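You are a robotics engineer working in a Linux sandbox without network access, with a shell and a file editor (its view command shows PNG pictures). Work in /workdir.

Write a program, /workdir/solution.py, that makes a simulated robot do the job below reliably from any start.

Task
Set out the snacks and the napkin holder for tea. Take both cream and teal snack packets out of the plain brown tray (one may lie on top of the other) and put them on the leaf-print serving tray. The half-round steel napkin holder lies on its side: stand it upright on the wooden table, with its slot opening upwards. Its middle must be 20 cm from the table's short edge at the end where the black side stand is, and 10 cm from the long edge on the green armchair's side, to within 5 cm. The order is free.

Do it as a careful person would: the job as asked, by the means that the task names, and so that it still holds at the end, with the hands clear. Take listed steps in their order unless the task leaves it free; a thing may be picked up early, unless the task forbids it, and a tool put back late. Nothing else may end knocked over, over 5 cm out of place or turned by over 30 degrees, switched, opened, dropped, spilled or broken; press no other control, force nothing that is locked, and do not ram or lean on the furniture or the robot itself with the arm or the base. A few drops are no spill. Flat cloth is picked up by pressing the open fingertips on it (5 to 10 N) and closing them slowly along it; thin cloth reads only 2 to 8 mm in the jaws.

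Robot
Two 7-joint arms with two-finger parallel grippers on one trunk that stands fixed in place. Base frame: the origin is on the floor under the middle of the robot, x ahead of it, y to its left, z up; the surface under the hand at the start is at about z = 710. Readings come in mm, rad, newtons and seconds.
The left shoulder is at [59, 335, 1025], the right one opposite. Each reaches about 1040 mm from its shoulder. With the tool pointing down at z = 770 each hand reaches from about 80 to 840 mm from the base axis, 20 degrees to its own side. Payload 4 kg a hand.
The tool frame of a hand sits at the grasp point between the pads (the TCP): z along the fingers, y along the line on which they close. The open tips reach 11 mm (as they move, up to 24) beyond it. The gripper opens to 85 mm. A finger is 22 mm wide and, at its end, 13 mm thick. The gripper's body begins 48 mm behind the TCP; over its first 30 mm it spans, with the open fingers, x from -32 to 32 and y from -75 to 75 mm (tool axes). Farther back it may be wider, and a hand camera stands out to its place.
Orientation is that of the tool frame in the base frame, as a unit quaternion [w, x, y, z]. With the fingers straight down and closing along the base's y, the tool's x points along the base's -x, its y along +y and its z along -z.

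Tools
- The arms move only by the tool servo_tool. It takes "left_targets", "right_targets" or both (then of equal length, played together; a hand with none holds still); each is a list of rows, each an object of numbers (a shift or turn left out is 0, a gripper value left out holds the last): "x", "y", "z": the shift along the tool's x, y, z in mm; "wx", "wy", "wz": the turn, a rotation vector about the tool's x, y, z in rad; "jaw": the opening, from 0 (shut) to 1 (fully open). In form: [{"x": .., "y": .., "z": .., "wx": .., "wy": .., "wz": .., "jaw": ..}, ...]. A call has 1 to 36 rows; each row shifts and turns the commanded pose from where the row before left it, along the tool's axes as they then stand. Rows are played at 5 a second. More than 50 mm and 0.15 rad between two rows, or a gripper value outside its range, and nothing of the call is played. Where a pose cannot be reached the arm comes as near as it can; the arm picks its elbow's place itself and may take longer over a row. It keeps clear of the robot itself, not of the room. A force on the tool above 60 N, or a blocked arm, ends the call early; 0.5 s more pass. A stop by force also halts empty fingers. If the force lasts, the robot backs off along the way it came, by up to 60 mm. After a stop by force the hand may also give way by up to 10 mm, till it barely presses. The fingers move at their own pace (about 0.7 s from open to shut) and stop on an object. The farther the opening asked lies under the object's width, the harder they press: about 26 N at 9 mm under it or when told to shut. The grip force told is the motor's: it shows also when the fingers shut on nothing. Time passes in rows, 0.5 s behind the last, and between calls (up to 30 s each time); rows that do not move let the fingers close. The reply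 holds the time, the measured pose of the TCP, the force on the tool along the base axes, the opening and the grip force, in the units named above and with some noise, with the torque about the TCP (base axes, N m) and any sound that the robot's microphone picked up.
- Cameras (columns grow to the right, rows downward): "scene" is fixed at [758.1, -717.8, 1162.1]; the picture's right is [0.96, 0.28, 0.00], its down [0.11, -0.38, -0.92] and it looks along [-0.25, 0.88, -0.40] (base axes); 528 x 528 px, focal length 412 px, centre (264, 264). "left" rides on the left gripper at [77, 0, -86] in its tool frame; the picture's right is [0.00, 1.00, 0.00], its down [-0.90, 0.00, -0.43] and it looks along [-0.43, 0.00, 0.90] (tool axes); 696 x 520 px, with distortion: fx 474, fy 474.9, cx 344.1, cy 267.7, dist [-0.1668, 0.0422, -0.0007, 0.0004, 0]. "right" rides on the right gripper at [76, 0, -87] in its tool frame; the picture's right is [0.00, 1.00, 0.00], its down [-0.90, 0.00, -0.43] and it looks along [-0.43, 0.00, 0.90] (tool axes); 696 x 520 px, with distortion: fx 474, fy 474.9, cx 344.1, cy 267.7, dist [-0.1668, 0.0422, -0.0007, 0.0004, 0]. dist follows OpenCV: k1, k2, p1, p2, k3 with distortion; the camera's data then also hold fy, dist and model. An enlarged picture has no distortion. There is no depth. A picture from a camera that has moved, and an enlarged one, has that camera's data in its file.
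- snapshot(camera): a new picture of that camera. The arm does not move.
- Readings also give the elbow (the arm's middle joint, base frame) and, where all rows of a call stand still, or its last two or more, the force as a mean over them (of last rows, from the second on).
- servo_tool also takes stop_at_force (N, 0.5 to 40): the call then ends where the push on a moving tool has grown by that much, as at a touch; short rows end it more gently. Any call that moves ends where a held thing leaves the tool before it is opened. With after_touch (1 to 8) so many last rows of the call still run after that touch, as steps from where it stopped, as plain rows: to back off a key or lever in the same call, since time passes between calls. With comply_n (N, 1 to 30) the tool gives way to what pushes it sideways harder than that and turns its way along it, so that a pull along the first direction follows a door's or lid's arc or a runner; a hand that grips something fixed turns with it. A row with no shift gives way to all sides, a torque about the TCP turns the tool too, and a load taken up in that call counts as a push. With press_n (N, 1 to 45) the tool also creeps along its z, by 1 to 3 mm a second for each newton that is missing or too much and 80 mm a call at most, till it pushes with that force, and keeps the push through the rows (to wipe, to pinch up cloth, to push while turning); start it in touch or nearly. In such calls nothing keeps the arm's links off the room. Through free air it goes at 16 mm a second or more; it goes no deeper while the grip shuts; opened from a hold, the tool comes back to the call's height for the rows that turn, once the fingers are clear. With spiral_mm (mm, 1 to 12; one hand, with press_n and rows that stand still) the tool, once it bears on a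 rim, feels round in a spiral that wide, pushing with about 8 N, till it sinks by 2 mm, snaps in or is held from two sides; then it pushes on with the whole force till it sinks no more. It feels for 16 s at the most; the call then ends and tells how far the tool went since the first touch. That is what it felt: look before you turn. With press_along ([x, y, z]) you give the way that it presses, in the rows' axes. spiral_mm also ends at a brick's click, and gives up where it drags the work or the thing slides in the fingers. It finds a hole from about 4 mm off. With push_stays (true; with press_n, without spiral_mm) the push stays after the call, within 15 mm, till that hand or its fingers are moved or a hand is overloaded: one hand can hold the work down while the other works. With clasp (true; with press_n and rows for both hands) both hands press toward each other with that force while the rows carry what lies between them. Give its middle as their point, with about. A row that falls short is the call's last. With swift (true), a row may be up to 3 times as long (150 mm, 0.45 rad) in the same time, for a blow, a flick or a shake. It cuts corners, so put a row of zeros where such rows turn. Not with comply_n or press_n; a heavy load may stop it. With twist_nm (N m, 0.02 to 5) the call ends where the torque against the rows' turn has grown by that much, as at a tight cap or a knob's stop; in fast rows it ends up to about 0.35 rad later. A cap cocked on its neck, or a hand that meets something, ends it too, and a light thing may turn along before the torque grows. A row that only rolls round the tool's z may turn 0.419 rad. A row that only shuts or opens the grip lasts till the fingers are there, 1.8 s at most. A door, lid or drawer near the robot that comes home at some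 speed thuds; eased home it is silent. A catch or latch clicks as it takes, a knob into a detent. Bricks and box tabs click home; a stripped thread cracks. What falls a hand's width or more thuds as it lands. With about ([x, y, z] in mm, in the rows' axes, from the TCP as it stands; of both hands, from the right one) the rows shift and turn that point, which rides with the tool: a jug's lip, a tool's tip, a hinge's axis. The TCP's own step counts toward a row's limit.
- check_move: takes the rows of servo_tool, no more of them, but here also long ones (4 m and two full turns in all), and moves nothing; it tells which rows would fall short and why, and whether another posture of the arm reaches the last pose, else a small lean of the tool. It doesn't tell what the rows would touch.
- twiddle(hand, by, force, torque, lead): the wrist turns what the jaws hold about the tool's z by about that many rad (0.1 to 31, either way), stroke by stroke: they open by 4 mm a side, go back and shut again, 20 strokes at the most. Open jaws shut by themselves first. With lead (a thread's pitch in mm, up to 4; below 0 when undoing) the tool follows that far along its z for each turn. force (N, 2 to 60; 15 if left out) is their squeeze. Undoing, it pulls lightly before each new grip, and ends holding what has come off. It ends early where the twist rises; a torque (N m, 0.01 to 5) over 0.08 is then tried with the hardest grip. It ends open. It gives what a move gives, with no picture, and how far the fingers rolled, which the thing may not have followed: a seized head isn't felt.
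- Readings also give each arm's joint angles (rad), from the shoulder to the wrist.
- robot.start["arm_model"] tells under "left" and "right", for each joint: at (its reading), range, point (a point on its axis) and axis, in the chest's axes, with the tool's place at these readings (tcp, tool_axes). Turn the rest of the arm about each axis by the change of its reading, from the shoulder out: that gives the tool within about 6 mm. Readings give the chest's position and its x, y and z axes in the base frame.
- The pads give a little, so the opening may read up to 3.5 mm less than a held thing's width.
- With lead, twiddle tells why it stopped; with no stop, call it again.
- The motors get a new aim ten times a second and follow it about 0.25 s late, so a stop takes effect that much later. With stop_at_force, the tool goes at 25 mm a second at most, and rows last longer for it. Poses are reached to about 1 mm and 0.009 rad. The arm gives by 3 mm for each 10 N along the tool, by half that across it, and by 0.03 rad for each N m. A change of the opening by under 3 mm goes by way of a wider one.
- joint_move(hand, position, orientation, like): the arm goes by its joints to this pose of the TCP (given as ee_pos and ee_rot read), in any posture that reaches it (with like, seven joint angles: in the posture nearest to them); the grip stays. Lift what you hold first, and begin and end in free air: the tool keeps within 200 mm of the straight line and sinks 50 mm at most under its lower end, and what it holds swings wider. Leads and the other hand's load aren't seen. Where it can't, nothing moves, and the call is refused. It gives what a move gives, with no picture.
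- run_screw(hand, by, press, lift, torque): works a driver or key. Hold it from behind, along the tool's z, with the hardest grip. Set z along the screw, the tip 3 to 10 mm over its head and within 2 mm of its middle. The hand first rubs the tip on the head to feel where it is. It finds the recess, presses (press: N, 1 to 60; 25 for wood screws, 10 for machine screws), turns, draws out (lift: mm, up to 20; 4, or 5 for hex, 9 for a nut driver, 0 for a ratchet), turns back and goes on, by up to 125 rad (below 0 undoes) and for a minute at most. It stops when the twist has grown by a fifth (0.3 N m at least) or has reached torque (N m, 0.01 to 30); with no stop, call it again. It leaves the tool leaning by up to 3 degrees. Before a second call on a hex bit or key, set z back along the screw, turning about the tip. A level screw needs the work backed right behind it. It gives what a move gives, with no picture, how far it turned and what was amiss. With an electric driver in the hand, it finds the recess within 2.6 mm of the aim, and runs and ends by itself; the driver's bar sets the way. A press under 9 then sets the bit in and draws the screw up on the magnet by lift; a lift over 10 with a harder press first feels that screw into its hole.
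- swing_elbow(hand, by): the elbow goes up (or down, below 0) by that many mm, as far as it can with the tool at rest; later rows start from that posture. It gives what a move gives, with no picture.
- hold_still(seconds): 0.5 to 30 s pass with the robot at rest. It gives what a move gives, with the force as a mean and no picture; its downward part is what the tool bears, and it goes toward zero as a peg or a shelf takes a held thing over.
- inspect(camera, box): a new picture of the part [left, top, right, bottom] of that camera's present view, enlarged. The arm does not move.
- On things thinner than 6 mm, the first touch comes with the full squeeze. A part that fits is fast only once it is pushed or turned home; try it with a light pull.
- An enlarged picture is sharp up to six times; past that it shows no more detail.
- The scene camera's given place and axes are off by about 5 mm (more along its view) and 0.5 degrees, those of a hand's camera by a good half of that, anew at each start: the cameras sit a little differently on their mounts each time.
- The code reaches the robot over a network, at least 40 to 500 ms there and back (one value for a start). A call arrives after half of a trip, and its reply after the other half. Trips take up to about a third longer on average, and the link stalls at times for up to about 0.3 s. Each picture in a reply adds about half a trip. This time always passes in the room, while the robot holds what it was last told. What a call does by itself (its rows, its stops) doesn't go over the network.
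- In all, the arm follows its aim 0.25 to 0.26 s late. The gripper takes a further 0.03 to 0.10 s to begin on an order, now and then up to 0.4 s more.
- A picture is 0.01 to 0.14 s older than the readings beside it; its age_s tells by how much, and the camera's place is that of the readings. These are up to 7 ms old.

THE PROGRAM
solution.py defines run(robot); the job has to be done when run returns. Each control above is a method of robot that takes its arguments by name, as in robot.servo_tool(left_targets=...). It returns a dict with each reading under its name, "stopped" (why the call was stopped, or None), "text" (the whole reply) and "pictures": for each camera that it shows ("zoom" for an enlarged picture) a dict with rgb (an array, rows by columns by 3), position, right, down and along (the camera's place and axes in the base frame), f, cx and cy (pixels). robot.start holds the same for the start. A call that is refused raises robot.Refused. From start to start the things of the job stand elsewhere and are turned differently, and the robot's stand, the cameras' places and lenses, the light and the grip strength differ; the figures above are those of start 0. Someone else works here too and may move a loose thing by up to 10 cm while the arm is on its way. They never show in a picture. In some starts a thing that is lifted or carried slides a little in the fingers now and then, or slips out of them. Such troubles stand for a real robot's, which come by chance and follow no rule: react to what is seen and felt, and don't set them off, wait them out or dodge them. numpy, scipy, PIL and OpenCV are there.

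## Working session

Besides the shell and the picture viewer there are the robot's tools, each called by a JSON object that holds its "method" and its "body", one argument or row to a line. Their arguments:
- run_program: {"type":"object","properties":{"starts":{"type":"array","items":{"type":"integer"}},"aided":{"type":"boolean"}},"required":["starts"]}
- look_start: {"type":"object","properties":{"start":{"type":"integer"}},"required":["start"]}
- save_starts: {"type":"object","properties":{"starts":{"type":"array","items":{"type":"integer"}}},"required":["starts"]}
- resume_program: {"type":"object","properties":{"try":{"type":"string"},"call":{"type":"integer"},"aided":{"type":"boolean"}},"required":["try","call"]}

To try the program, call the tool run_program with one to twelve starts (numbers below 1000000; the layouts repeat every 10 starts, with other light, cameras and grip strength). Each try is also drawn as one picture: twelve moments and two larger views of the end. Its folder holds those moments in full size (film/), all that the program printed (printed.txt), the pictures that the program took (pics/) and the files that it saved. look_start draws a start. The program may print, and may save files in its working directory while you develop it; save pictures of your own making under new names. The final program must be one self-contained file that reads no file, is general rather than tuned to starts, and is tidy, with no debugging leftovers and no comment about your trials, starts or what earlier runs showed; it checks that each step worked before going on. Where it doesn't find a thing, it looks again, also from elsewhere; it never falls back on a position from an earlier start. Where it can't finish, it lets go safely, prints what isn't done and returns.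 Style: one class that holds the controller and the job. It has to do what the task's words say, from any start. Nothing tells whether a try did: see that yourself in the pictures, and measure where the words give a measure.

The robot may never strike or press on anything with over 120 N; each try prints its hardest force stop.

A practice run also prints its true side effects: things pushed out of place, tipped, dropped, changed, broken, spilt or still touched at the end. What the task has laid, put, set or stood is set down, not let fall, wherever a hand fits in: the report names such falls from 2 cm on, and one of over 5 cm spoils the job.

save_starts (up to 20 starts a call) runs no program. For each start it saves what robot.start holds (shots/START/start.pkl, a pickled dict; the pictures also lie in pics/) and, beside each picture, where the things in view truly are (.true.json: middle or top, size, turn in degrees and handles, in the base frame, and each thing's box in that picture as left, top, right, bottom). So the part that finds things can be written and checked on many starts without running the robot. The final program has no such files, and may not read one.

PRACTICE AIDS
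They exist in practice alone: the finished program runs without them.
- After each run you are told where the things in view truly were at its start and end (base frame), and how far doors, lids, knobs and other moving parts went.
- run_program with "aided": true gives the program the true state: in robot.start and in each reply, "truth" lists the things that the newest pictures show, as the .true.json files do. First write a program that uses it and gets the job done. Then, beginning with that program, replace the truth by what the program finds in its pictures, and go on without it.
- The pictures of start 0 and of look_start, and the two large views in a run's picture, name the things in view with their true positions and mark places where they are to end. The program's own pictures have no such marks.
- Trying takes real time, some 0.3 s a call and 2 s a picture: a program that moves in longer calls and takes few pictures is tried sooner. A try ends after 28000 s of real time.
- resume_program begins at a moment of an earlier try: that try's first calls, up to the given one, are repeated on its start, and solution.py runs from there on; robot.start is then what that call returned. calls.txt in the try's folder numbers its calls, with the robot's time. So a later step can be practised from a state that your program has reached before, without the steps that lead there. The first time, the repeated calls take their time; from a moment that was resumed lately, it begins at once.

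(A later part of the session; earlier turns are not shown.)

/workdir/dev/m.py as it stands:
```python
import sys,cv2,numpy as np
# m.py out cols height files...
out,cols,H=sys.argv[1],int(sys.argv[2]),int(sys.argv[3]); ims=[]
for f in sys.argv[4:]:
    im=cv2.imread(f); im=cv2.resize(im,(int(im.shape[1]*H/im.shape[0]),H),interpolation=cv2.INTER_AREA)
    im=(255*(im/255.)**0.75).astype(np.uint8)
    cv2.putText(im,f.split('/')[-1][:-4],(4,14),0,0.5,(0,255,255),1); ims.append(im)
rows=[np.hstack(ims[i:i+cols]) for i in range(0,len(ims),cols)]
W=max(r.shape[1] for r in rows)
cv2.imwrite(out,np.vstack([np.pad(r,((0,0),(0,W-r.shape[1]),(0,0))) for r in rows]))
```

```bash
cd /workdir; sed -n 620,900p dev/main.py; ls runs | tail -15
```

```text
        if not 16 < self.grip(hand, 34, 21, 8) < 32:
            raise RuntimeError(f"the {hand} hand did not get hold of the napkin holder")

    def pass_over(self, giver, middle, turn):
        """One hand picks the holder up and shows its faces to the other; tell which has it."""
        taker, side = OTHER[giver], SIDE[giver]
        shown = attitude(8 * side, roll=-45 * side)
        p, R = self.face_grip(HANDOVER, shown * [1, side, side])
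        ready = p - 220 * R[:, 2]
        if side * (middle[1] - ready[1]) > 300:
            self.make_room(taker, ready)
            self.travel(taker, ready, R)
        self.take_lying(giver, middle, turn, turn + GIVING_TURN[giver])
        here, now = self.pose(giver)
        way = self.way_to_table(here)
        if way.any():
            # End first over the brown tray's rim, where it would otherwise topple if it slipped.
            heading = self.unfold(giver, here, now)[1]
            heading += wrap(self.corner[1] + 90 - heading, 180)
            self.carry(giver, here + way / 4, attitude(heading))
            self.carry(giver, here + way)
        self.carry(giver, HANDOVER - 4 * shown[:, 2], shown)
        self.travel(taker, ready, R)
        self.close_on_faces(taker, p, R)
        self.grip(giver, OPEN)
        self.load = Load("holder", taker, *self.standing_grip(HANDOVER + [130, 0, 0], 15 * side))
        self.back_off(giver, 120)
        return taker

    def take_standing(self, middle, turn):
        """Lift the upright holder by its faces; tell which hand has it."""
        hand = min(SHOULDER, key=lambda hand: abs(wrap(self.twist(hand, middle, turn), 180)))
        p, R = self.standing_grip(middle, self.easy_heading(hand, middle, turn))
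        self.make_room(hand, p)
        self.travel(hand, p - 190 * R[:, 2], R)
        for middle, turn in self.find(self.picture(hand), "upright", middle, 120):
            p, R = self.standing_grip(middle, self.easy_heading(hand, middle, turn))
        self.close_on_faces(hand, p, R)
        self.load = Load("holder", hand, p, R)
        self.carry(hand, p + 30 * UP, step=10)
        return hand

    def stand(self, hand, goal):
        p, R = self.standing_grip(goal, bearing(goal - SHOULDER[hand]))
        self.carry(hand, p + 28 * UP, R)
        self.set_down(hand, p - 8 * UP, R, [26, 34, 43, 52], retreat=130)
        self.holder_set = True

    def bring_near(self, middle, turn):
        """Lay the holder within the nearer hand's reach, turned to suit its wrist."""
        hand = self.nearer_hand(middle)
        heading = self.easy_heading(hand, middle, turn)
        lean = self.lean_for(hand, middle, heading)
        reach = min(apart(middle, SHOULDER[hand]), WRIST_REACH - 30)
        outwards = bearing(middle - SHOULDER[hand])
        for outwards in outwards + SIDE[hand] * np.arange(0, 30, 2):
            place = SHOULDER[hand] + reach * direction(outwards)
            if tray_outline(*self.on_tray(place)) > 95:
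                break
        self.take_lying(hand, middle, turn, heading, lean)
        R = attitude(outwards + np.copysign(35, self.twist(hand, middle, heading)), lean)
        self.carry(hand, at_height(place, self.pose(hand)[0][2]), R)
        self.set_down(hand, at_height(place, TABLE + 12), R, [OPEN])

    # ------------------------------------------------------------------ the snack packets

    def packet_step(self):
        """True if both packets are seen on the tray and none is left; else bring one there."""
        self.survey()
        self.tray, picture = self.search_tray(self.tray[0])
        served, waiting = [], []
        for middle, turn in self.find(picture, "packet", self.tray[0], 220, most=2):
            if tray_outline(*self.on_tray(middle)) < 20:
                (served if self.is_served(middle) else waiting).append((middle, turn))
        others = [middle for middle, _ in served]
        waiting = waiting or self.find_packet(others, [STAND_VIEW] if len(served) == 2 else VIEWS)
        if waiting:
            middle, turn = waiting[0]
            gaps = [apart(middle, other) for other, _ in served + waiting[1:]]
            piled = min(gaps) < 95 if gaps else self.beyond_table(middle) > 50
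            self.serve(middle, turn, others, piled)
        elif len(served) == 2:
            return True
        elif served and self.peeks:
            self.peeks -= 1
            self.serve(*served[0], [], piled=True)
        else:
            raise RuntimeError("a snack packet is nowhere to be seen")
        return False

    def is_served(self, middle):
        along, across = self.on_tray(middle)
        fell = "packet" in self.last_held and apart(middle, self.last_held["packet"]) < 70
        return abs(along) < 115 and abs(across) < 45 and not fell

    def find_packet(self, served, spots):
        """The packets that are not yet in their place, first of all one that has slipped out."""
        if "packet" in self.last_held:
            spots = [self.last_held["packet"]] + spots
        for spot in spots:
            picture = self.look(spot)
            for middle in served:
                self.blank(picture, middle + PACKET_RING)
            waiting = self.find(picture, "packet", most=2)
            if waiting:
                return sorted(waiting, key=lambda found: apart(found[0], spot))
        return []

    def free_place(self, hand, taken):
        """Where on the tray the next packet goes, and the hand's heading and lean there."""
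        middle, turn = self.tray
        along = direction(turn)
        if taken:
            offset = (taken[0] - middle) @ along
            offset = np.clip(offset - np.copysign(130, offset), -85, 85)
        else:
            offset = np.copysign(62, (middle - at_height(STAND_VIEW, 0)) @ along)
        place = at_height(middle + offset * along, TABLE + 36)
        heading = self.easy_heading(hand, place, turn, 90)
        return place, heading, self.lean_for(hand, place, heading)

    def aim_at_packet(self, hand, middle, turn):
        """The packet's middle and turn, seen from straight above and checked from close by."""
        for _ in range(3):
            heading = self.easy_heading(hand, middle, turn + 90)
            if apart(middle, SHOULDER[hand]) < 400:     # too near to lean outwards
                heading = bearing(middle - SHOULDER[hand]) + 90
            R = attitude(heading, max(self.lean_for(hand, middle + 60 * UP, heading), 14))
            self.travel(hand, at_height(middle, TABLE + 310) - R @ CAMERA, R)
            middle, turn = self.refind_packet(hand, middle)
            self.move(hand, at_height(middle, TABLE + 215) - R @ CAMERA)
            again = self.refind_packet(hand, middle)
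            if apart(again[0], middle) < 22:
                break
            middle, turn = again
        return middle, turn

    def pinch_line(self, middle, turn):
        """The way the fingers close: along the packet, but never across a tray's rim."""
        along, across = self.on_tray(middle)
        if -35 < self.beyond_table(middle) < 90:
            return self.corner[1]
        if abs(tray_outline(along, across) + 10) < 50:
            return self.tray[1] + (90 if abs(along) - abs(across) > 75 else 0)
        return turn

    def pinch(self, hand, middle, R, width, piled):
        """Press the open fingertips into the packet's top, gather a fold and lift it a little."""
        for shallow in (True, False) if piled else (False,):
            floor = TABLE + 4 + shallow * PACKET_THICKNESS
            lowest = at_height(middle, floor) - tip_length(width) * R[:, 2]
            self.move(hand, at_height(lowest, TABLE + 85), R, opening=width, step=25)
            self.move(hand, lowest, R, step=3, touch=1.5)
            if not shallow or self.pose(hand)[0][2] > lowest[2] + 4:
                self.call("servo_tool", **{hand + "_targets": [{"z": 0.0}] * 6}, press_n=2.5)
            tips = self.pose(hand)[0] + tip_length(width) * R[:, 2]
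            self.follow(hand, [(tips - tip_length(opening) * R[:, 2], R, opening)
                               for opening in np.linspace(width - 7, PINCHED, 10)])
            if self.state[hand + "_grasp_force"] > 1.5:
                break
        p = self.pose(hand)[0]
        self.load = Load("packet", hand, p + 4 * UP, R)
        self.move(hand, p + 32 * UP, step=11)
        if self.weigh(hand, 1.0) > 2 or self.state[hand + "_grasp_force"] < 1.5:
            self.set_down(hand, p + 4 * UP, R, RELEASE)
            raise RuntimeError("the pinch does not hold just one snack packet firmly")

    def serve(self, middle, turn, served, piled):
        """Bring one packet to the tray, keeping it low; piled: the other may lie beneath it."""
        hand = "right" if apart(middle, SHOULDER["right"]) < WRIST_REACH - 30 else "left"
        taken = served or ([middle] if tray_outline(*self.on_tray(middle)) < 0 else [])
        self.park(OTHER[hand])
        middle, turn = self.aim_at_packet(hand, middle, turn)
        line = self.pinch_line(middle, turn)
        heading = self.easy_heading(hand, middle, line + 90)
        held_lean = max(self.lean_for(hand, middle, heading),
                        min(self.free_place(hand, taken)[2], 20))
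        width = OPEN if abs(wrap(line - turn, 180)) < 45 else 66
        self.pinch(hand, middle, attitude(heading, held_lean), width, piled)
        here = self.pose(hand)[0]
        way = self.way_to_table(here)
        if way.any():
            self.move(hand, at_height(here, max(here[2], TABLE + 102)), step=15)
            self.move(hand, at_height(here + way, TABLE + 102), step=35)
        for _ in range(3):
            if hand == "left":
                self.track_tray(taken)
            place, heading, lean = self.free_place(hand, taken)
            R = attitude(heading, max(lean, held_lean))
            p = at_height(place, TABLE + 12 + 0.2 * lean) - tip_length(PINCHED) * R[:, 2]
            if apart(self.pose(hand)[0], p) < 12:
                break
            self.move(hand, p + 45 * UP, R, step=35)
        self.lay_down(hand, p, R)

    def lay_down(self, hand, p, R):
        """Set the packet down, and stay close over it for as long as it clings to a finger."""
        self.set_down(hand, p, R, RELEASE, retreat=45)
        for _ in range(6):
            self.grip(hand, RELEASE[-1], OPEN)
            if self.weigh(hand, 4.0) < 0.14:
                del self.last_held["packet"]
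                return
        raise RuntimeError("the snack packet clings to a finger")

    def track_tray(self, taken):
        """Follow the tray from the watch post, should it have been moved with what lies on it."""
        for middle, turn in self.find(self.picture("right"), "tray", self.tray[0], 130):
            if apart(middle, self.tray[0]) > 15:
                taken[:] = [place + middle - self.tray[0] for place in taken]
                self.tray = middle, turn

    # ------------------------------------------------------------------ the job

    def persist(self, step, tries):
        """Repeat a step until it sees its part done, clearing up after each mishap."""
        for _ in range(tries):
            try:
                if step():
                    return True
            except RuntimeError as mishap:
                print("Trying again:", mishap)
                self.tidy(self.let_go)
        return False

    @staticmethod
    def tidy(action, *arguments):
        try:
            action(*arguments)
        except RuntimeError as mishap:
            print("Could not clear up:", mishap)

    def work(self):
        self.persist(self.packet_step, 12)
        self.persist(self.holder_step, 12)
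        served = self.persist(self.packet_step, 4)
        stood = self.persist(self.holder_step, 4)
        for hand in SHOULDER:
            if self.pose(hand)[0][2] < SAFE:
                self.tidy(self.park, hand)
        if not served:
            print("Not done: the two snack packets are not both seen on the leaf-print tray.")
        if not stood:
            print("Not done: the napkin holder is not seen standing at its place.")
        if served and stood:
            print("Done: both packets are on the tray and the napkin holder stands at its place.")


def run(robot):
    TeaSetter(robot).work()
032_start3059
032_start3061
032_start3063
033_start4070
033_start4071
033_start4072
033_start4073
033_start4074
033_start4075
033_start4076
033_start4077
033_start4078
033_start4079
033_start4085
033_start4086
```

```bash
cd /workdir; cp dev/main.py solution.py; cmp dev/main.py solution.py && python -m py_compile solution.py && echo ok; grep -nE "open\(|pickle|truth|import |np\.load|imread|imwrite|sleep" solution.py; md5sum solution.py; for d in runs/033_*; do echo "== $d"; cat $d/printed.txt 2>/dev/null | head -8; done
```

```text
ok
9:from collections import namedtuple
11:import cv2
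12:import numpy as np
13:from scipy.spatial.transform import Rotation
7cb59460c0c89d0403ec2992d0c2f465  solution.py
== runs/033_start4070
Trying again: stopped in row 1 (left hand): the held thing left the tool
Trying again: the napkin holder is no longer where it was seen
Done: both packets are on the tray and the napkin holder stands at its place.
== runs/033_start4071
Trying again: stopped in row 4 (left hand): the held thing left the tool
Trying again: stopped in row 4 (left hand): the held thing left the tool
Done: both packets are on the tray and the napkin holder stands at its place.
== runs/033_start4072
Trying again: stopped in row 4 (left hand): the held thing left the tool
Done: both packets are on the tray and the napkin holder stands at its place.
== runs/033_start4073
Done: both packets are on the tray and the napkin holder stands at its place.
== runs/033_start4074
Done: both packets are on the tray and the napkin holder stands at its place.
== runs/033_start4075
Trying again: the napkin holder is no longer where it was seen
Done: both packets are on the tray and the napkin holder stands at its place.
== runs/033_start4076
Trying again: stopped in row 9 (left hand): the held thing left the tool
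Trying again: stopped in row 12 (left hand): the held thing left the tool
Done: both packets are on the tray and the napkin holder stands at its place.
== runs/033_start4077
Trying again: stopped in row 4 (left hand): the held thing left the tool
Done: both packets are on the tray and the napkin holder stands at its place.
== runs/033_start4078
Trying again: stopped in row 6 (left hand): the held thing left the tool
Done: both packets are on the tray and the napkin holder stands at its place.
== runs/033_start4079
Done: both packets are on the tray and the napkin holder stands at its place.
== runs/033_start4085
Trying again: the napkin holder is no longer where it was seen
Done: both packets are on the tray and the napkin holder stands at its place.
== runs/033_start4086
Trying again: the napkin holder is no longer where it was seen
Done: both packets are on the tray and the napkin holder stands at its place.
```

{"method": "run_program", "body": {
  "starts": [5000,5001,5002,5003,5004,5005,5006,5007,5008,5009]
}}

```text
start 5000: the program ran to its end; ended at 246 s after 104 calls; force stops 0; side effects: none; picture: runs/034_start5000/film.png
truly, at the start (base frame, mm): snack packet middle [661.0, 178.0, 742.0], turned 89.0 degrees; serving tray top [436.0, -147.0, 713.0], turned -179.0 degrees; snack packet middle [661.0, 177.0, 723.0], turned 90.0 degrees; napkin holder middle [621.0, 304.0, 725.0], turned 39.0 degrees; leaf-print serving tray middle [436.0, -147.0, 718.0], turned -179.0 degrees; brown tray middle [722.0, 231.0, 731.0], turned -90.0 degrees; tea cup middle [776.0, 233.0, 743.0], turned 10.0 degrees
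truly, at the end (base frame, mm): snack packet middle [362.0, -152.0, 724.0]; serving tray top [436.0, -147.0, 713.0], turned -179.0 degrees; snack packet middle [492.0, -145.0, 724.0]; napkin holder middle [887.0, -149.0, 748.0], turned -167.0 degrees; brown tray middle [722.0, 230.0, 731.0], turned -90.0 degrees; tea cup middle [776.0, 233.0, 743.0], turned 10.0 degrees; tea cup middle [820.0, 278.0, 743.0], turned -92.0 degrees; tea cup middle [824.0, 205.0, 743.0], turned 80.0 degrees; tea cup middle [865.0, 251.0, 743.0], turned 87.0 degrees
Trying again: the napkin holder is no longer where it was seen
Done: both packets are on the tray and the napkin holder stands at its place.

start 5001: the program ran to its end; ended at 247 s after 104 calls; force stops 0; side effects: none; picture: runs/034_start5001/film.png
truly, at the start (base frame, mm): snack packet middle [611.0, 178.0, 742.0], turned 89.0 degrees; serving tray top [326.0, -312.0, 713.0], turned -80.0 degrees; snack packet middle [611.0, 177.0, 723.0], turned 90.0 degrees; napkin holder middle [571.0, 304.0, 725.0], turned 39.0 degrees; leaf-print serving tray middle [326.0, -312.0, 718.0], turned -80.0 degrees; brown tray middle [672.0, 231.0, 731.0], turned -90.0 degrees; tea cup middle [726.0, 233.0, 743.0], turned 10.0 degrees; tea cup middle [770.0, 278.0, 743.0], turned -92.0 degrees; tea cup middle [774.0, 205.0, 743.0], turned 80.0 degrees; tea cup middle [815.0, 251.0, 743.0], turned 87.0 degrees
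truly, at the end (base frame, mm): snack packet middle [341.0, -364.0, 726.0]; serving tray top [326.0, -312.0, 713.0], turned -80.0 degrees; snack packet middle [311.0, -229.0, 726.0]; napkin holder middle [830.0, -148.0, 748.0], turned -167.0 degrees; tea cup middle [726.0, 233.0, 743.0], turned 10.0 degrees; brown tray middle [672.0, 231.0, 731.0], turned -90.0 degrees; tea cup middle [770.0, 278.0, 743.0], turned -92.0 degrees; tea cup middle [774.0, 205.0, 743.0], turned 80.0 degrees; tea cup middle [815.0, 251.0, 743.0], turned 87.0 degrees
Trying again: the napkin holder is no longer where it was seen
Done: both packets are on the tray and the napkin holder stands at its place.

start 5002: the program ran to its end; ended at 247 s after 94 calls; force stops 0; side effects: none; picture: runs/034_start5002/film.png
truly, at the start (base frame, mm): snack packet middle [611.0, 228.0, 742.0], turned 89.0 degrees; serving tray top [380.0, -209.0, 713.0], turned 82.0 degrees; snack packet middle [611.0, 227.0, 723.0], turned 90.0 degrees; napkin holder middle [571.0, 354.0, 725.0], turned 39.0 degrees; leaf-print serving tray middle [380.0, -209.0, 718.0], turned 82.0 degrees; brown tray middle [672.0, 280.0, 731.0], turned -90.0 degrees; tea cup middle [726.0, 282.0, 743.0], turned 10.0 degrees; tea cup middle [774.0, 255.0, 743.0], turned 80.0 degrees; tea cup middle [770.0, 327.0, 743.0], turned -92.0 degrees
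truly, at the end (base frame, mm): snack packet middle [365.0, -267.0, 728.0]; serving tray top [380.0, -209.0, 713.0], turned 82.0 degrees; snack packet middle [403.0, -138.0, 724.0]; napkin holder middle [832.0, -102.0, 748.0], turned -163.0 degrees; tea cup middle [726.0, 282.0, 743.0], turned 10.0 degrees; brown tray middle [672.0, 280.0, 731.0], turned -90.0 degrees; tea cup middle [774.0, 255.0, 743.0], turned 80.0 degrees; tea cup middle [770.0, 327.0, 743.0], turned -92.0 degrees; tea cup middle [816.0, 301.0, 743.0], turned 87.0 degrees
Done: both packets are on the tray and the napkin holder stands at its place.

start 5003: the program ran to its end; ended at 247 s after 94 calls; force stops 0; side effects: none; picture: runs/034_start5003/film.png
truly, at the start (base frame, mm): snack packet middle [661.0, 178.0, 742.0], turned 89.0 degrees; serving tray top [544.0, -134.0, 713.0], turned -177.0 degrees; snack packet middle [661.0, 177.0, 723.0], turned 90.0 degrees; napkin holder middle [621.0, 304.0, 725.0], turned 39.0 degrees; leaf-print serving tray middle [544.0, -134.0, 718.0], turned -177.0 degrees; brown tray middle [722.0, 230.0, 731.0], turned -90.0 degrees; tea cup middle [776.0, 232.0, 743.0], turned 10.0 degrees; tea cup middle [824.0, 205.0, 743.0], turned 80.0 degrees; tea cup middle [820.0, 277.0, 743.0], turned -92.0 degrees
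truly, at the end (base frame, mm): snack packet middle [503.0, -136.0, 723.0]; serving tray top [544.0, -134.0, 713.0], turned -177.0 degrees; snack packet middle [637.0, -141.0, 726.0]; napkin holder middle [888.0, -153.0, 748.0], turned -168.0 degrees; brown tray middle [722.0, 230.0, 731.0], turned -90.0 degrees; tea cup middle [776.0, 232.0, 743.0], turned 10.0 degrees; tea cup middle [820.0, 277.0, 743.0], turned -92.0 degrees; tea cup middle [824.0, 205.0, 743.0], turned 80.0 degrees; leaf-print serving tray middle [544.0, -134.0, 718.0], turned -177.0 degrees; tea cup middle [866.0, 251.0, 743.0], turned 87.0 degrees
Done: both packets are on the tray and the napkin holder stands at its place.

start 5004: the program ran to its end; ended at 257 s after 111 calls; force stops 0; side effects: none; picture: runs/034_start5004/film.png
truly, at the start (base frame, mm): snack packet middle [661.0, 178.0, 742.0], turned 89.0 degrees; serving tray top [399.0, -288.0, 713.0], turned -75.0 degrees; snack packet middle [661.0, 177.0, 723.0], turned 90.0 degrees; napkin holder middle [621.0, 304.0, 725.0], turned 39.0 degrees; leaf-print serving tray middle [399.0, -288.0, 718.0], turned -75.0 degrees; brown tray middle [722.0, 230.0, 731.0], turned -90.0 degrees; tea cup middle [776.0, 232.0, 743.0], turned 10.0 degrees; tea cup middle [824.0, 205.0, 743.0], turned 80.0 degrees
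truly, at the end (base frame, mm): snack packet middle [412.0, -351.0, 726.0]; serving tray top [399.0, -288.0, 713.0], turned -75.0 degrees; snack packet middle [374.0, -228.0, 724.0]; napkin holder middle [883.0, -154.0, 748.0], turned -31.0 degrees; brown tray middle [722.0, 230.0, 731.0], turned -90.0 degrees; tea cup middle [776.0, 232.0, 743.0], turned 10.0 degrees; tea cup middle [820.0, 277.0, 743.0], turned -92.0 degrees; tea cup middle [824.0, 205.0, 743.0], turned 80.0 degrees; tea cup middle [866.0, 251.0, 743.0], turned 87.0 degrees
Trying again: stopped in row 16 (left hand): the held thing left the tool
Done: both packets are on the tray and the napkin holder stands at its place.

start 5005: the program ran to its end; ended at 261 s after 113 calls; force stops 0; side effects: none; picture: runs/034_start5005/film.png
truly, at the start (base frame, mm): snack packet middle [611.0, 178.0, 742.0], turned 89.0 degrees; serving tray top [315.0, -451.0, 713.0], turned -90.0 degrees; snack packet middle [611.0, 177.0, 723.0], turned 90.0 degrees; napkin holder middle [571.0, 304.0, 725.0], turned 39.0 degrees; table top [701.0, -720.0, 710.0], turned -90.0 degrees; brown tray middle [672.0, 230.0, 731.0], turned -90.0 degrees; tea cup middle [726.0, 232.0, 743.0], turned 10.0 degrees; tea cup middle [774.0, 205.0, 743.0], turned 80.0 degrees; tea cup middle [770.0, 277.0, 743.0], turned -92.0 degrees; tea cup middle [816.0, 251.0, 743.0], turned 87.0 degrees; leaf-print serving tray middle [315.0, -451.0, 718.0], turned -90.0 degrees; placemat middle [657.0, -525.0, 710.0]
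truly, at the end (base frame, mm): snack packet middle [339.0, -514.0, 726.0]; serving tray top [315.0, -451.0, 713.0], turned -90.0 degrees; snack packet middle [335.0, -387.0, 724.0]; napkin holder middle [834.0, -152.0, 748.0], turned -167.0 degrees; tea cup middle [726.0, 232.0, 743.0], turned 10.0 degrees; brown tray middle [672.0, 230.0, 731.0], turned -90.0 degrees; tea cup middle [770.0, 277.0, 743.0], turned -92.0 degrees; tea cup middle [774.0, 205.0, 743.0], turned 80.0 degrees; tea cup middle [816.0, 251.0, 743.0], turned 87.0 degrees
Trying again: stopped in row 1 (left hand): the held thing left the tool
Done: both packets are on the tray and the napkin holder stands at its place.

start 5006: the program ran to its end; ended at 227 s after 94 calls; force stops 0; side effects: none; picture: runs/034_start5006/film.png
truly, at the start (base frame, mm): snack packet middle [661.0, 228.0, 742.0], turned 89.0 degrees; serving tray top [366.0, -337.0, 713.0], turned -96.0 degrees; snack packet middle [661.0, 227.0, 723.0], turned 90.0 degrees; napkin holder middle [621.0, 354.0, 725.0], turned 39.0 degrees; table top [751.0, -670.0, 710.0], turned -90.0 degrees; brown tray middle [722.0, 280.0, 731.0], turned -90.0 degrees; tea cup middle [776.0, 282.0, 743.0], turned 10.0 degrees; tea cup middle [824.0, 255.0, 743.0], turned 80.0 degrees; tea cup middle [820.0, 327.0, 743.0], turned -92.0 degrees; tea cup middle [866.0, 301.0, 743.0], turned 87.0 degrees; leaf-print serving tray middle [366.0, -337.0, 718.0], turned -96.0 degrees
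truly, at the end (base frame, mm): snack packet middle [364.0, -395.0, 727.0]; serving tray top [366.0, -337.0, 713.0], turned -96.0 degrees; snack packet middle [369.0, -261.0, 726.0]; napkin holder middle [882.0, -103.0, 748.0], turned -164.0 degrees; brown tray middle [722.0, 280.0, 731.0], turned -90.0 degrees; tea cup middle [776.0, 282.0, 743.0], turned 10.0 degrees; tea cup middle [824.0, 255.0, 743.0], turned 80.0 degrees; tea cup middle [820.0, 327.0, 743.0], turned -92.0 degrees
Done: both packets are on the tray and the napkin holder stands at its place.

start 5007: the program ran to its end; ended at 306 s after 111 calls; force stops 0; side effects: none; picture: runs/034_start5007/film.png
truly, at the start (base frame, mm): snack packet middle [661.0, 178.0, 742.0], turned 89.0 degrees; serving tray top [437.0, -159.0, 713.0], turned 89.0 degrees; snack packet middle [661.0, 177.0, 723.0], turned 90.0 degrees; napkin holder middle [621.0, 304.0, 725.0], turned 39.0 degrees; leaf-print serving tray middle [437.0, -159.0, 718.0], turned 89.0 degrees; brown tray middle [722.0, 230.0, 731.0], turned -90.0 degrees; tea cup middle [776.0, 232.0, 743.0], turned 10.0 degrees; tea cup middle [820.0, 277.0, 743.0], turned -92.0 degrees; tea cup middle [824.0, 205.0, 743.0], turned 80.0 degrees; tea cup middle [866.0, 251.0, 743.0], turned 87.0 degrees
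truly, at the end (base frame, mm): snack packet middle [442.0, -216.0, 727.0]; serving tray top [437.0, -159.0, 713.0], turned 89.0 degrees; snack packet middle [434.0, -87.0, 727.0]; napkin holder middle [880.0, -150.0, 748.0], turned -168.0 degrees; brown tray middle [722.0, 230.0, 731.0], turned -90.0 degrees; tea cup middle [776.0, 232.0, 743.0], turned 10.0 degrees; tea cup middle [820.0, 277.0, 743.0], turned -92.0 degrees; tea cup middle [824.0, 205.0, 743.0], turned 80.0 degrees; tea cup middle [866.0, 251.0, 743.0], turned 87.0 degrees
Trying again: stopped in row 1 (left hand): the held thing left the tool
Done: both packets are on the tray and the napkin holder stands at its place.

start 5008: the program ran to its end; ended at 232 s after 94 calls; force stops 0; side effects: none; picture: runs/034_start5008/film.png
truly, at the start (base frame, mm): snack packet middle [611.0, 228.0, 742.0], turned 89.0 degrees; serving tray top [390.0, -161.0, 713.0], turned 88.0 degrees; snack packet middle [611.0, 227.0, 723.0], turned 90.0 degrees; napkin holder middle [571.0, 354.0, 725.0], turned 39.0 degrees; brown tray middle [672.0, 280.0, 731.0], turned -90.0 degrees; leaf-print serving tray middle [390.0, -161.0, 718.0], turned 88.0 degrees; tea cup middle [726.0, 282.0, 743.0], turned 10.0 degrees; tea cup middle [770.0, 327.0, 743.0], turned -92.0 degrees; tea cup middle [774.0, 255.0, 743.0], turned 80.0 degrees; tea cup middle [816.0, 301.0, 743.0], turned 87.0 degrees
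truly, at the end (base frame, mm): snack packet middle [408.0, -219.0, 724.0]; serving tray top [390.0, -161.0, 713.0], turned 88.0 degrees; snack packet middle [409.0, -85.0, 725.0]; napkin holder middle [833.0, -101.0, 748.0], turned -163.0 degrees; tea cup middle [726.0, 282.0, 743.0], turned 10.0 degrees; brown tray middle [672.0, 280.0, 731.0], turned -90.0 degrees; tea cup middle [774.0, 255.0, 743.0], turned 80.0 degrees; tea cup middle [770.0, 327.0, 743.0], turned -92.0 degrees; tea cup middle [816.0, 301.0, 743.0], turned 87.0 degrees
Done: both packets are on the tray and the napkin holder stands at its place.

start 5009: the program ran to its end; ended at 289 s after 112 calls; force stops 0; side effects: none; picture: runs/034_start5009/film.png
truly, at the start (base frame, mm): snack packet middle [611.0, 228.0, 742.0], turned 89.0 degrees; serving tray top [342.0, -347.0, 713.0], turned -78.0 degrees; snack packet middle [611.0, 227.0, 723.0], turned 90.0 degrees; napkin holder middle [571.0, 354.0, 725.0], turned 39.0 degrees; leaf-print serving tray middle [342.0, -347.0, 718.0], turned -78.0 degrees; brown tray middle [672.0, 280.0, 731.0], turned -90.0 degrees; tea cup middle [726.0, 282.0, 743.0], turned 10.0 degrees
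truly, at the end (base frame, mm): snack packet middle [350.0, -406.0, 726.0]; serving tray top [342.0, -347.0, 713.0], turned -78.0 degrees; snack packet middle [335.0, -272.0, 726.0]; napkin holder middle [828.0, -99.0, 748.0], turned -163.0 degrees; tea cup middle [726.0, 282.0, 743.0], turned 10.0 degrees; brown tray middle [672.0, 280.0, 731.0], turned -90.0 degrees; tea cup middle [774.0, 255.0, 743.0], turned 80.0 degrees; tea cup middle [770.0, 327.0, 743.0], turned -92.0 degrees; tea cup middle [816.0, 301.0, 743.0], turned 87.0 degrees
Trying again: stopped in row 8 (left hand): the held thing left the tool
Done: both packets are on the tray and the napkin holder stands at its place.
```

View /workdir/runs/034_start5004/film.png

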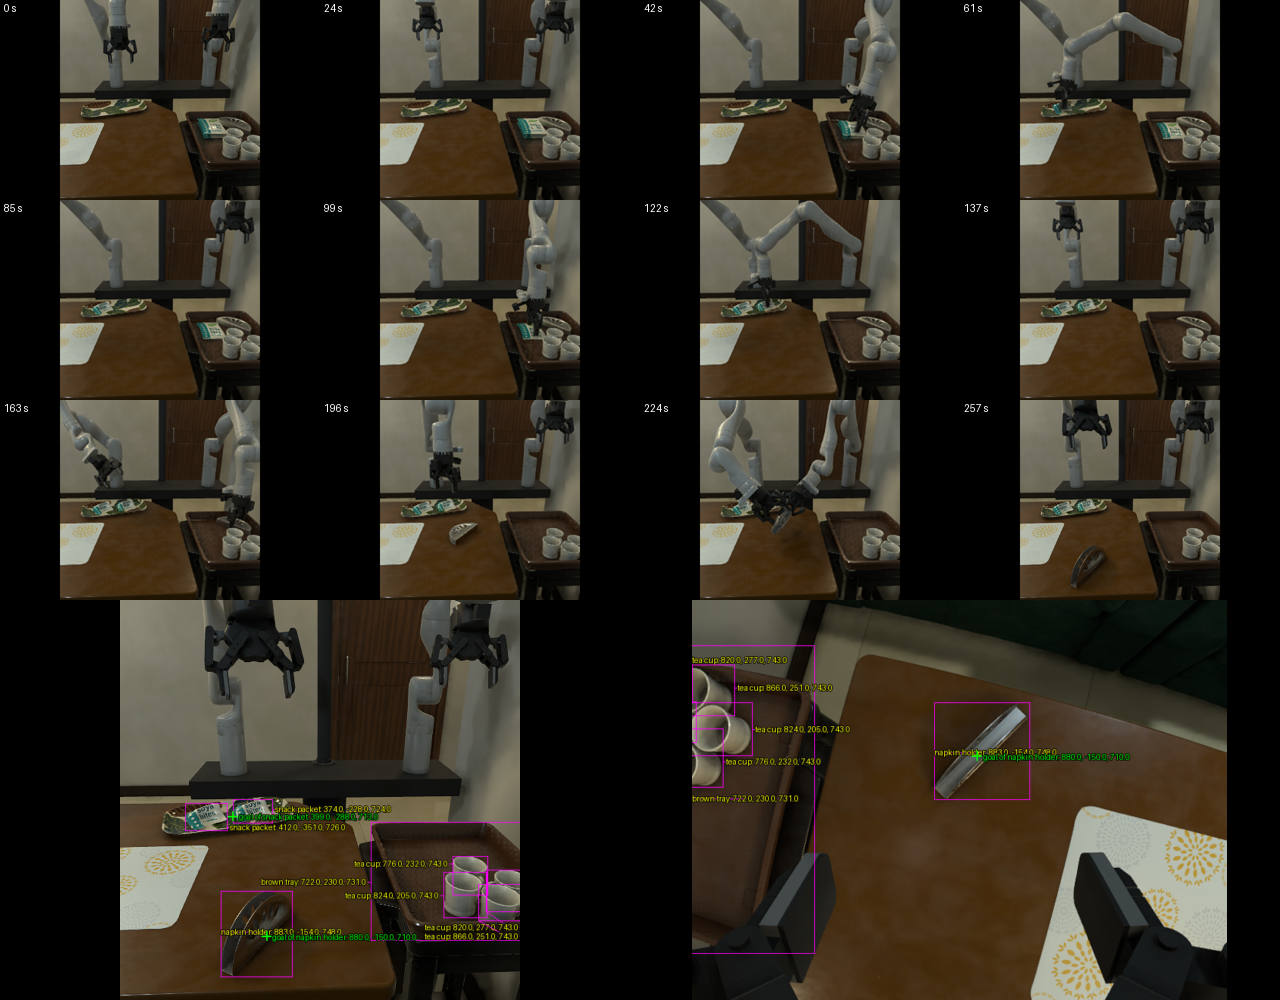

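View /workdir/runs/034_start5007/film.png

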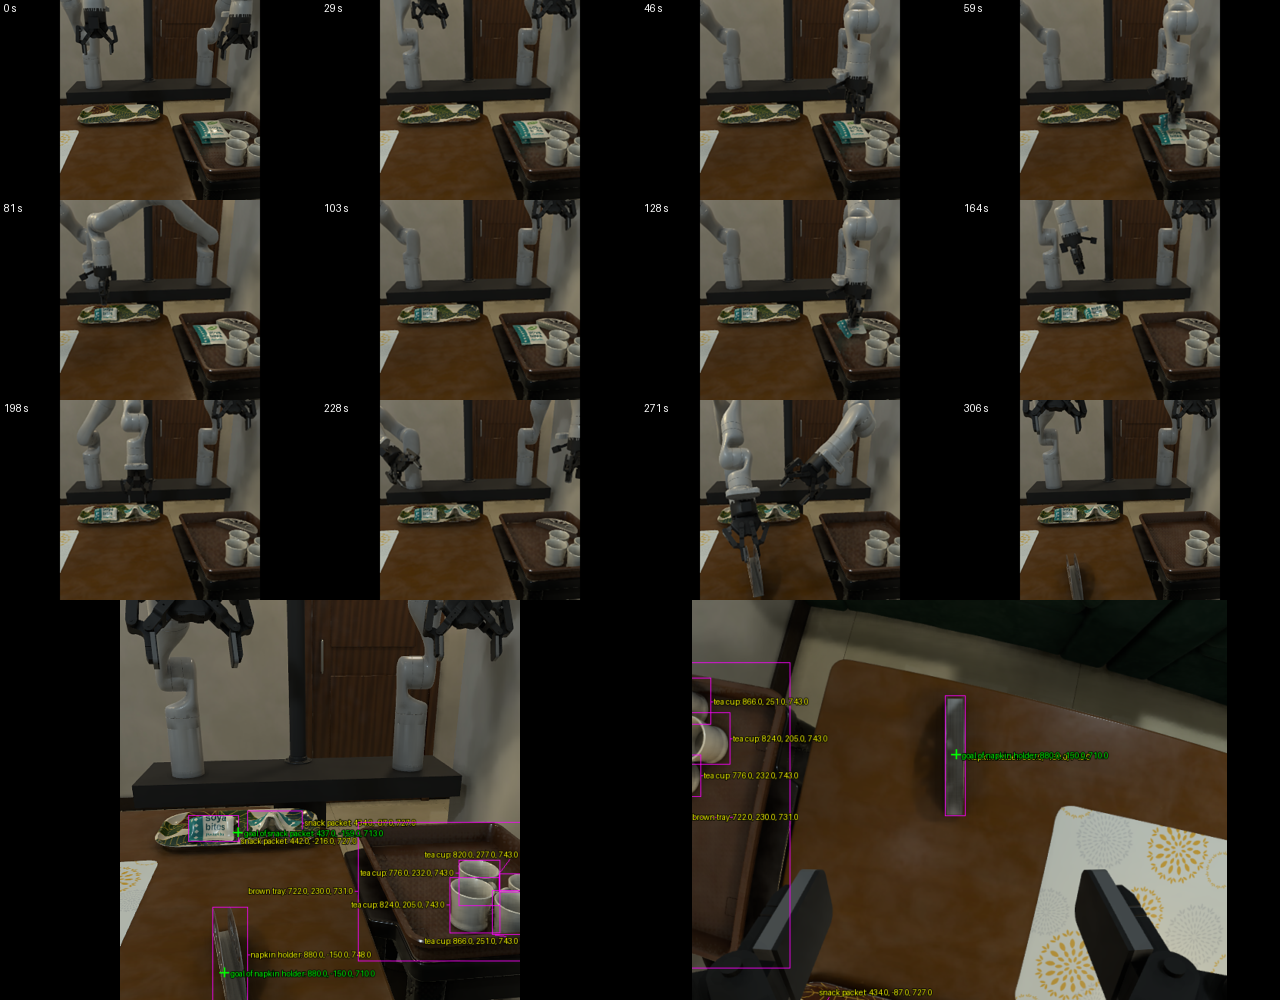

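```bash
cd /workdir; ls runs/034_start5004 runs/034_start5004/film; for s in 5004 5005 5007 5009; do echo "== $s"; grep -n -i -B2 -A2 "left the tool" runs/034_start$s/calls.txt | cut -c1-220; done; head -5 runs/034_start5004/calls.txt | cut -c1-250
```

```text
runs/034_start5004:
calls.txt
film
film.png
pics
printed.txt
solution.py

runs/034_start5004/film:
00_0s.png
01_24s.png
02_42s.png
03_61s.png
04_85s.png
05_99s.png
06_122s.png
07_137s.png
08_163s.png
09_196s.png
10_224s.png
11_257s.png
== 5004
== 5005
== 5007
== 5009
1 7.8 s joint_move
2 7.9 s snapshot
3 12.8 s joint_move
4 12.8 s snapshot
5 14.8 s joint_move
```

```bash
cd /workdir; cat runs/034_start5007/calls.txt | sed -n 36,80p | tr '\n' ';'; echo; ls runs/034_start5007/pics | tr '\n' ' '; echo; python - <<'E'
import numpy as np
rows={5000:((722,231),(887,-149)),5001:((672,231),(830,-148)),5002:((672,280),(832,-102)),5003:((722,230),(888,-153)),5004:((722,230),(883,-154)),5005:((672,230),(834,-152)),5006:((722,280),(882,-103)),5007:((722,230),(880,-150)),5008:((672,280),(833,-101)),5009:((672,280),(828,-99))}
for s,(b,h) in rows.items():
    print(s, np.round(np.hypot(*(np.array(h)-np.array(b)-[158,-380])),1))
E
cd dev; python m.py v.png 6 260 $(for s in 5005 5009; do ls ../runs/034_start$s/film/*.png; done)
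```

```text
36 108.2 s joint_move;37 108.6 s snapshot;38 110.9 s servo_tool;39 111.4 s snapshot;40 113.7 s servo_tool;41 119.4 s servo_tool;42 121.6 s servo_tool;43 125.8 s servo_tool;44 127.5 s servo_tool;45 129.6 s hold_still;46 131.3 s servo_tool;47 133.9 s servo_tool;48 134.4 s snapshot;49 138.7 s servo_tool;50 139.2 s snapshot;51 141.8 s servo_tool;52 143.4 s servo_tool;53 145.8 s servo_tool;54 149.3 s joint_move;55 150.9 s servo_tool;56 155.2 s joint_move;57 155.7 s snapshot;58 163.7 s joint_move;59 164.1 s snapshot;60 166.7 s servo_tool;61 167.2 s snapshot;62 169.7 s servo_tool;63 175.9 s servo_tool;64 178.2 s servo_tool;65 182.4 s servo_tool;66 184.2 s servo_tool;67 186.2 s hold_still;68 190.0 s servo_tool;69 193.6 s servo_tool;70 195.8 s servo_tool;71 197.6 s servo_tool;72 199.1 s servo_tool;73 204.1 s hold_still;74 206.0 s servo_tool;75 209.0 s joint_move;76 209.4 s snapshot;77 212.1 s snapshot;78 213.1 s snapshot;79 219.4 s joint_move;80 227.8 s joint_move;
000_left.json 000_left.png 000_right.json 000_right.png 000_scene.json 000_scene.png 003_right.json 003_right.png 006_right.json 006_right.png 008_right.json 008_right.png 011_left.json 011_left.png 016_left.json 016_left.png 018_left.json 018_left.png 031_right.json 031_right.png 033_right.json 033_right.png 046_right.json 046_right.png 047_left.json 047_left.png 051_left.json 051_left.png 054_left.json 054_left.png 065_right.json 065_right.png 068_right.json 068_right.png 076_right.json 076_right.png 079_right.json 079_right.png 081_right.json 081_right.png 100_right.json 100_right.png 101_left.json 101_left.png 102_left.json 102_left.png 106_left.json 106_left.png 108_left.json 108_left.png 110_left.json 110_left.png 135_right.json 135_right.png 137_right.json 137_right.png 138_left.json 138_left.png 141_right.json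 141_right.png 
5000 7.0
5001 1.0
5002 2.8
5003 8.5
5004 5.0
5005 4.5
5006 3.6
5007 0.0
5008 3.2
5009 2.2
```

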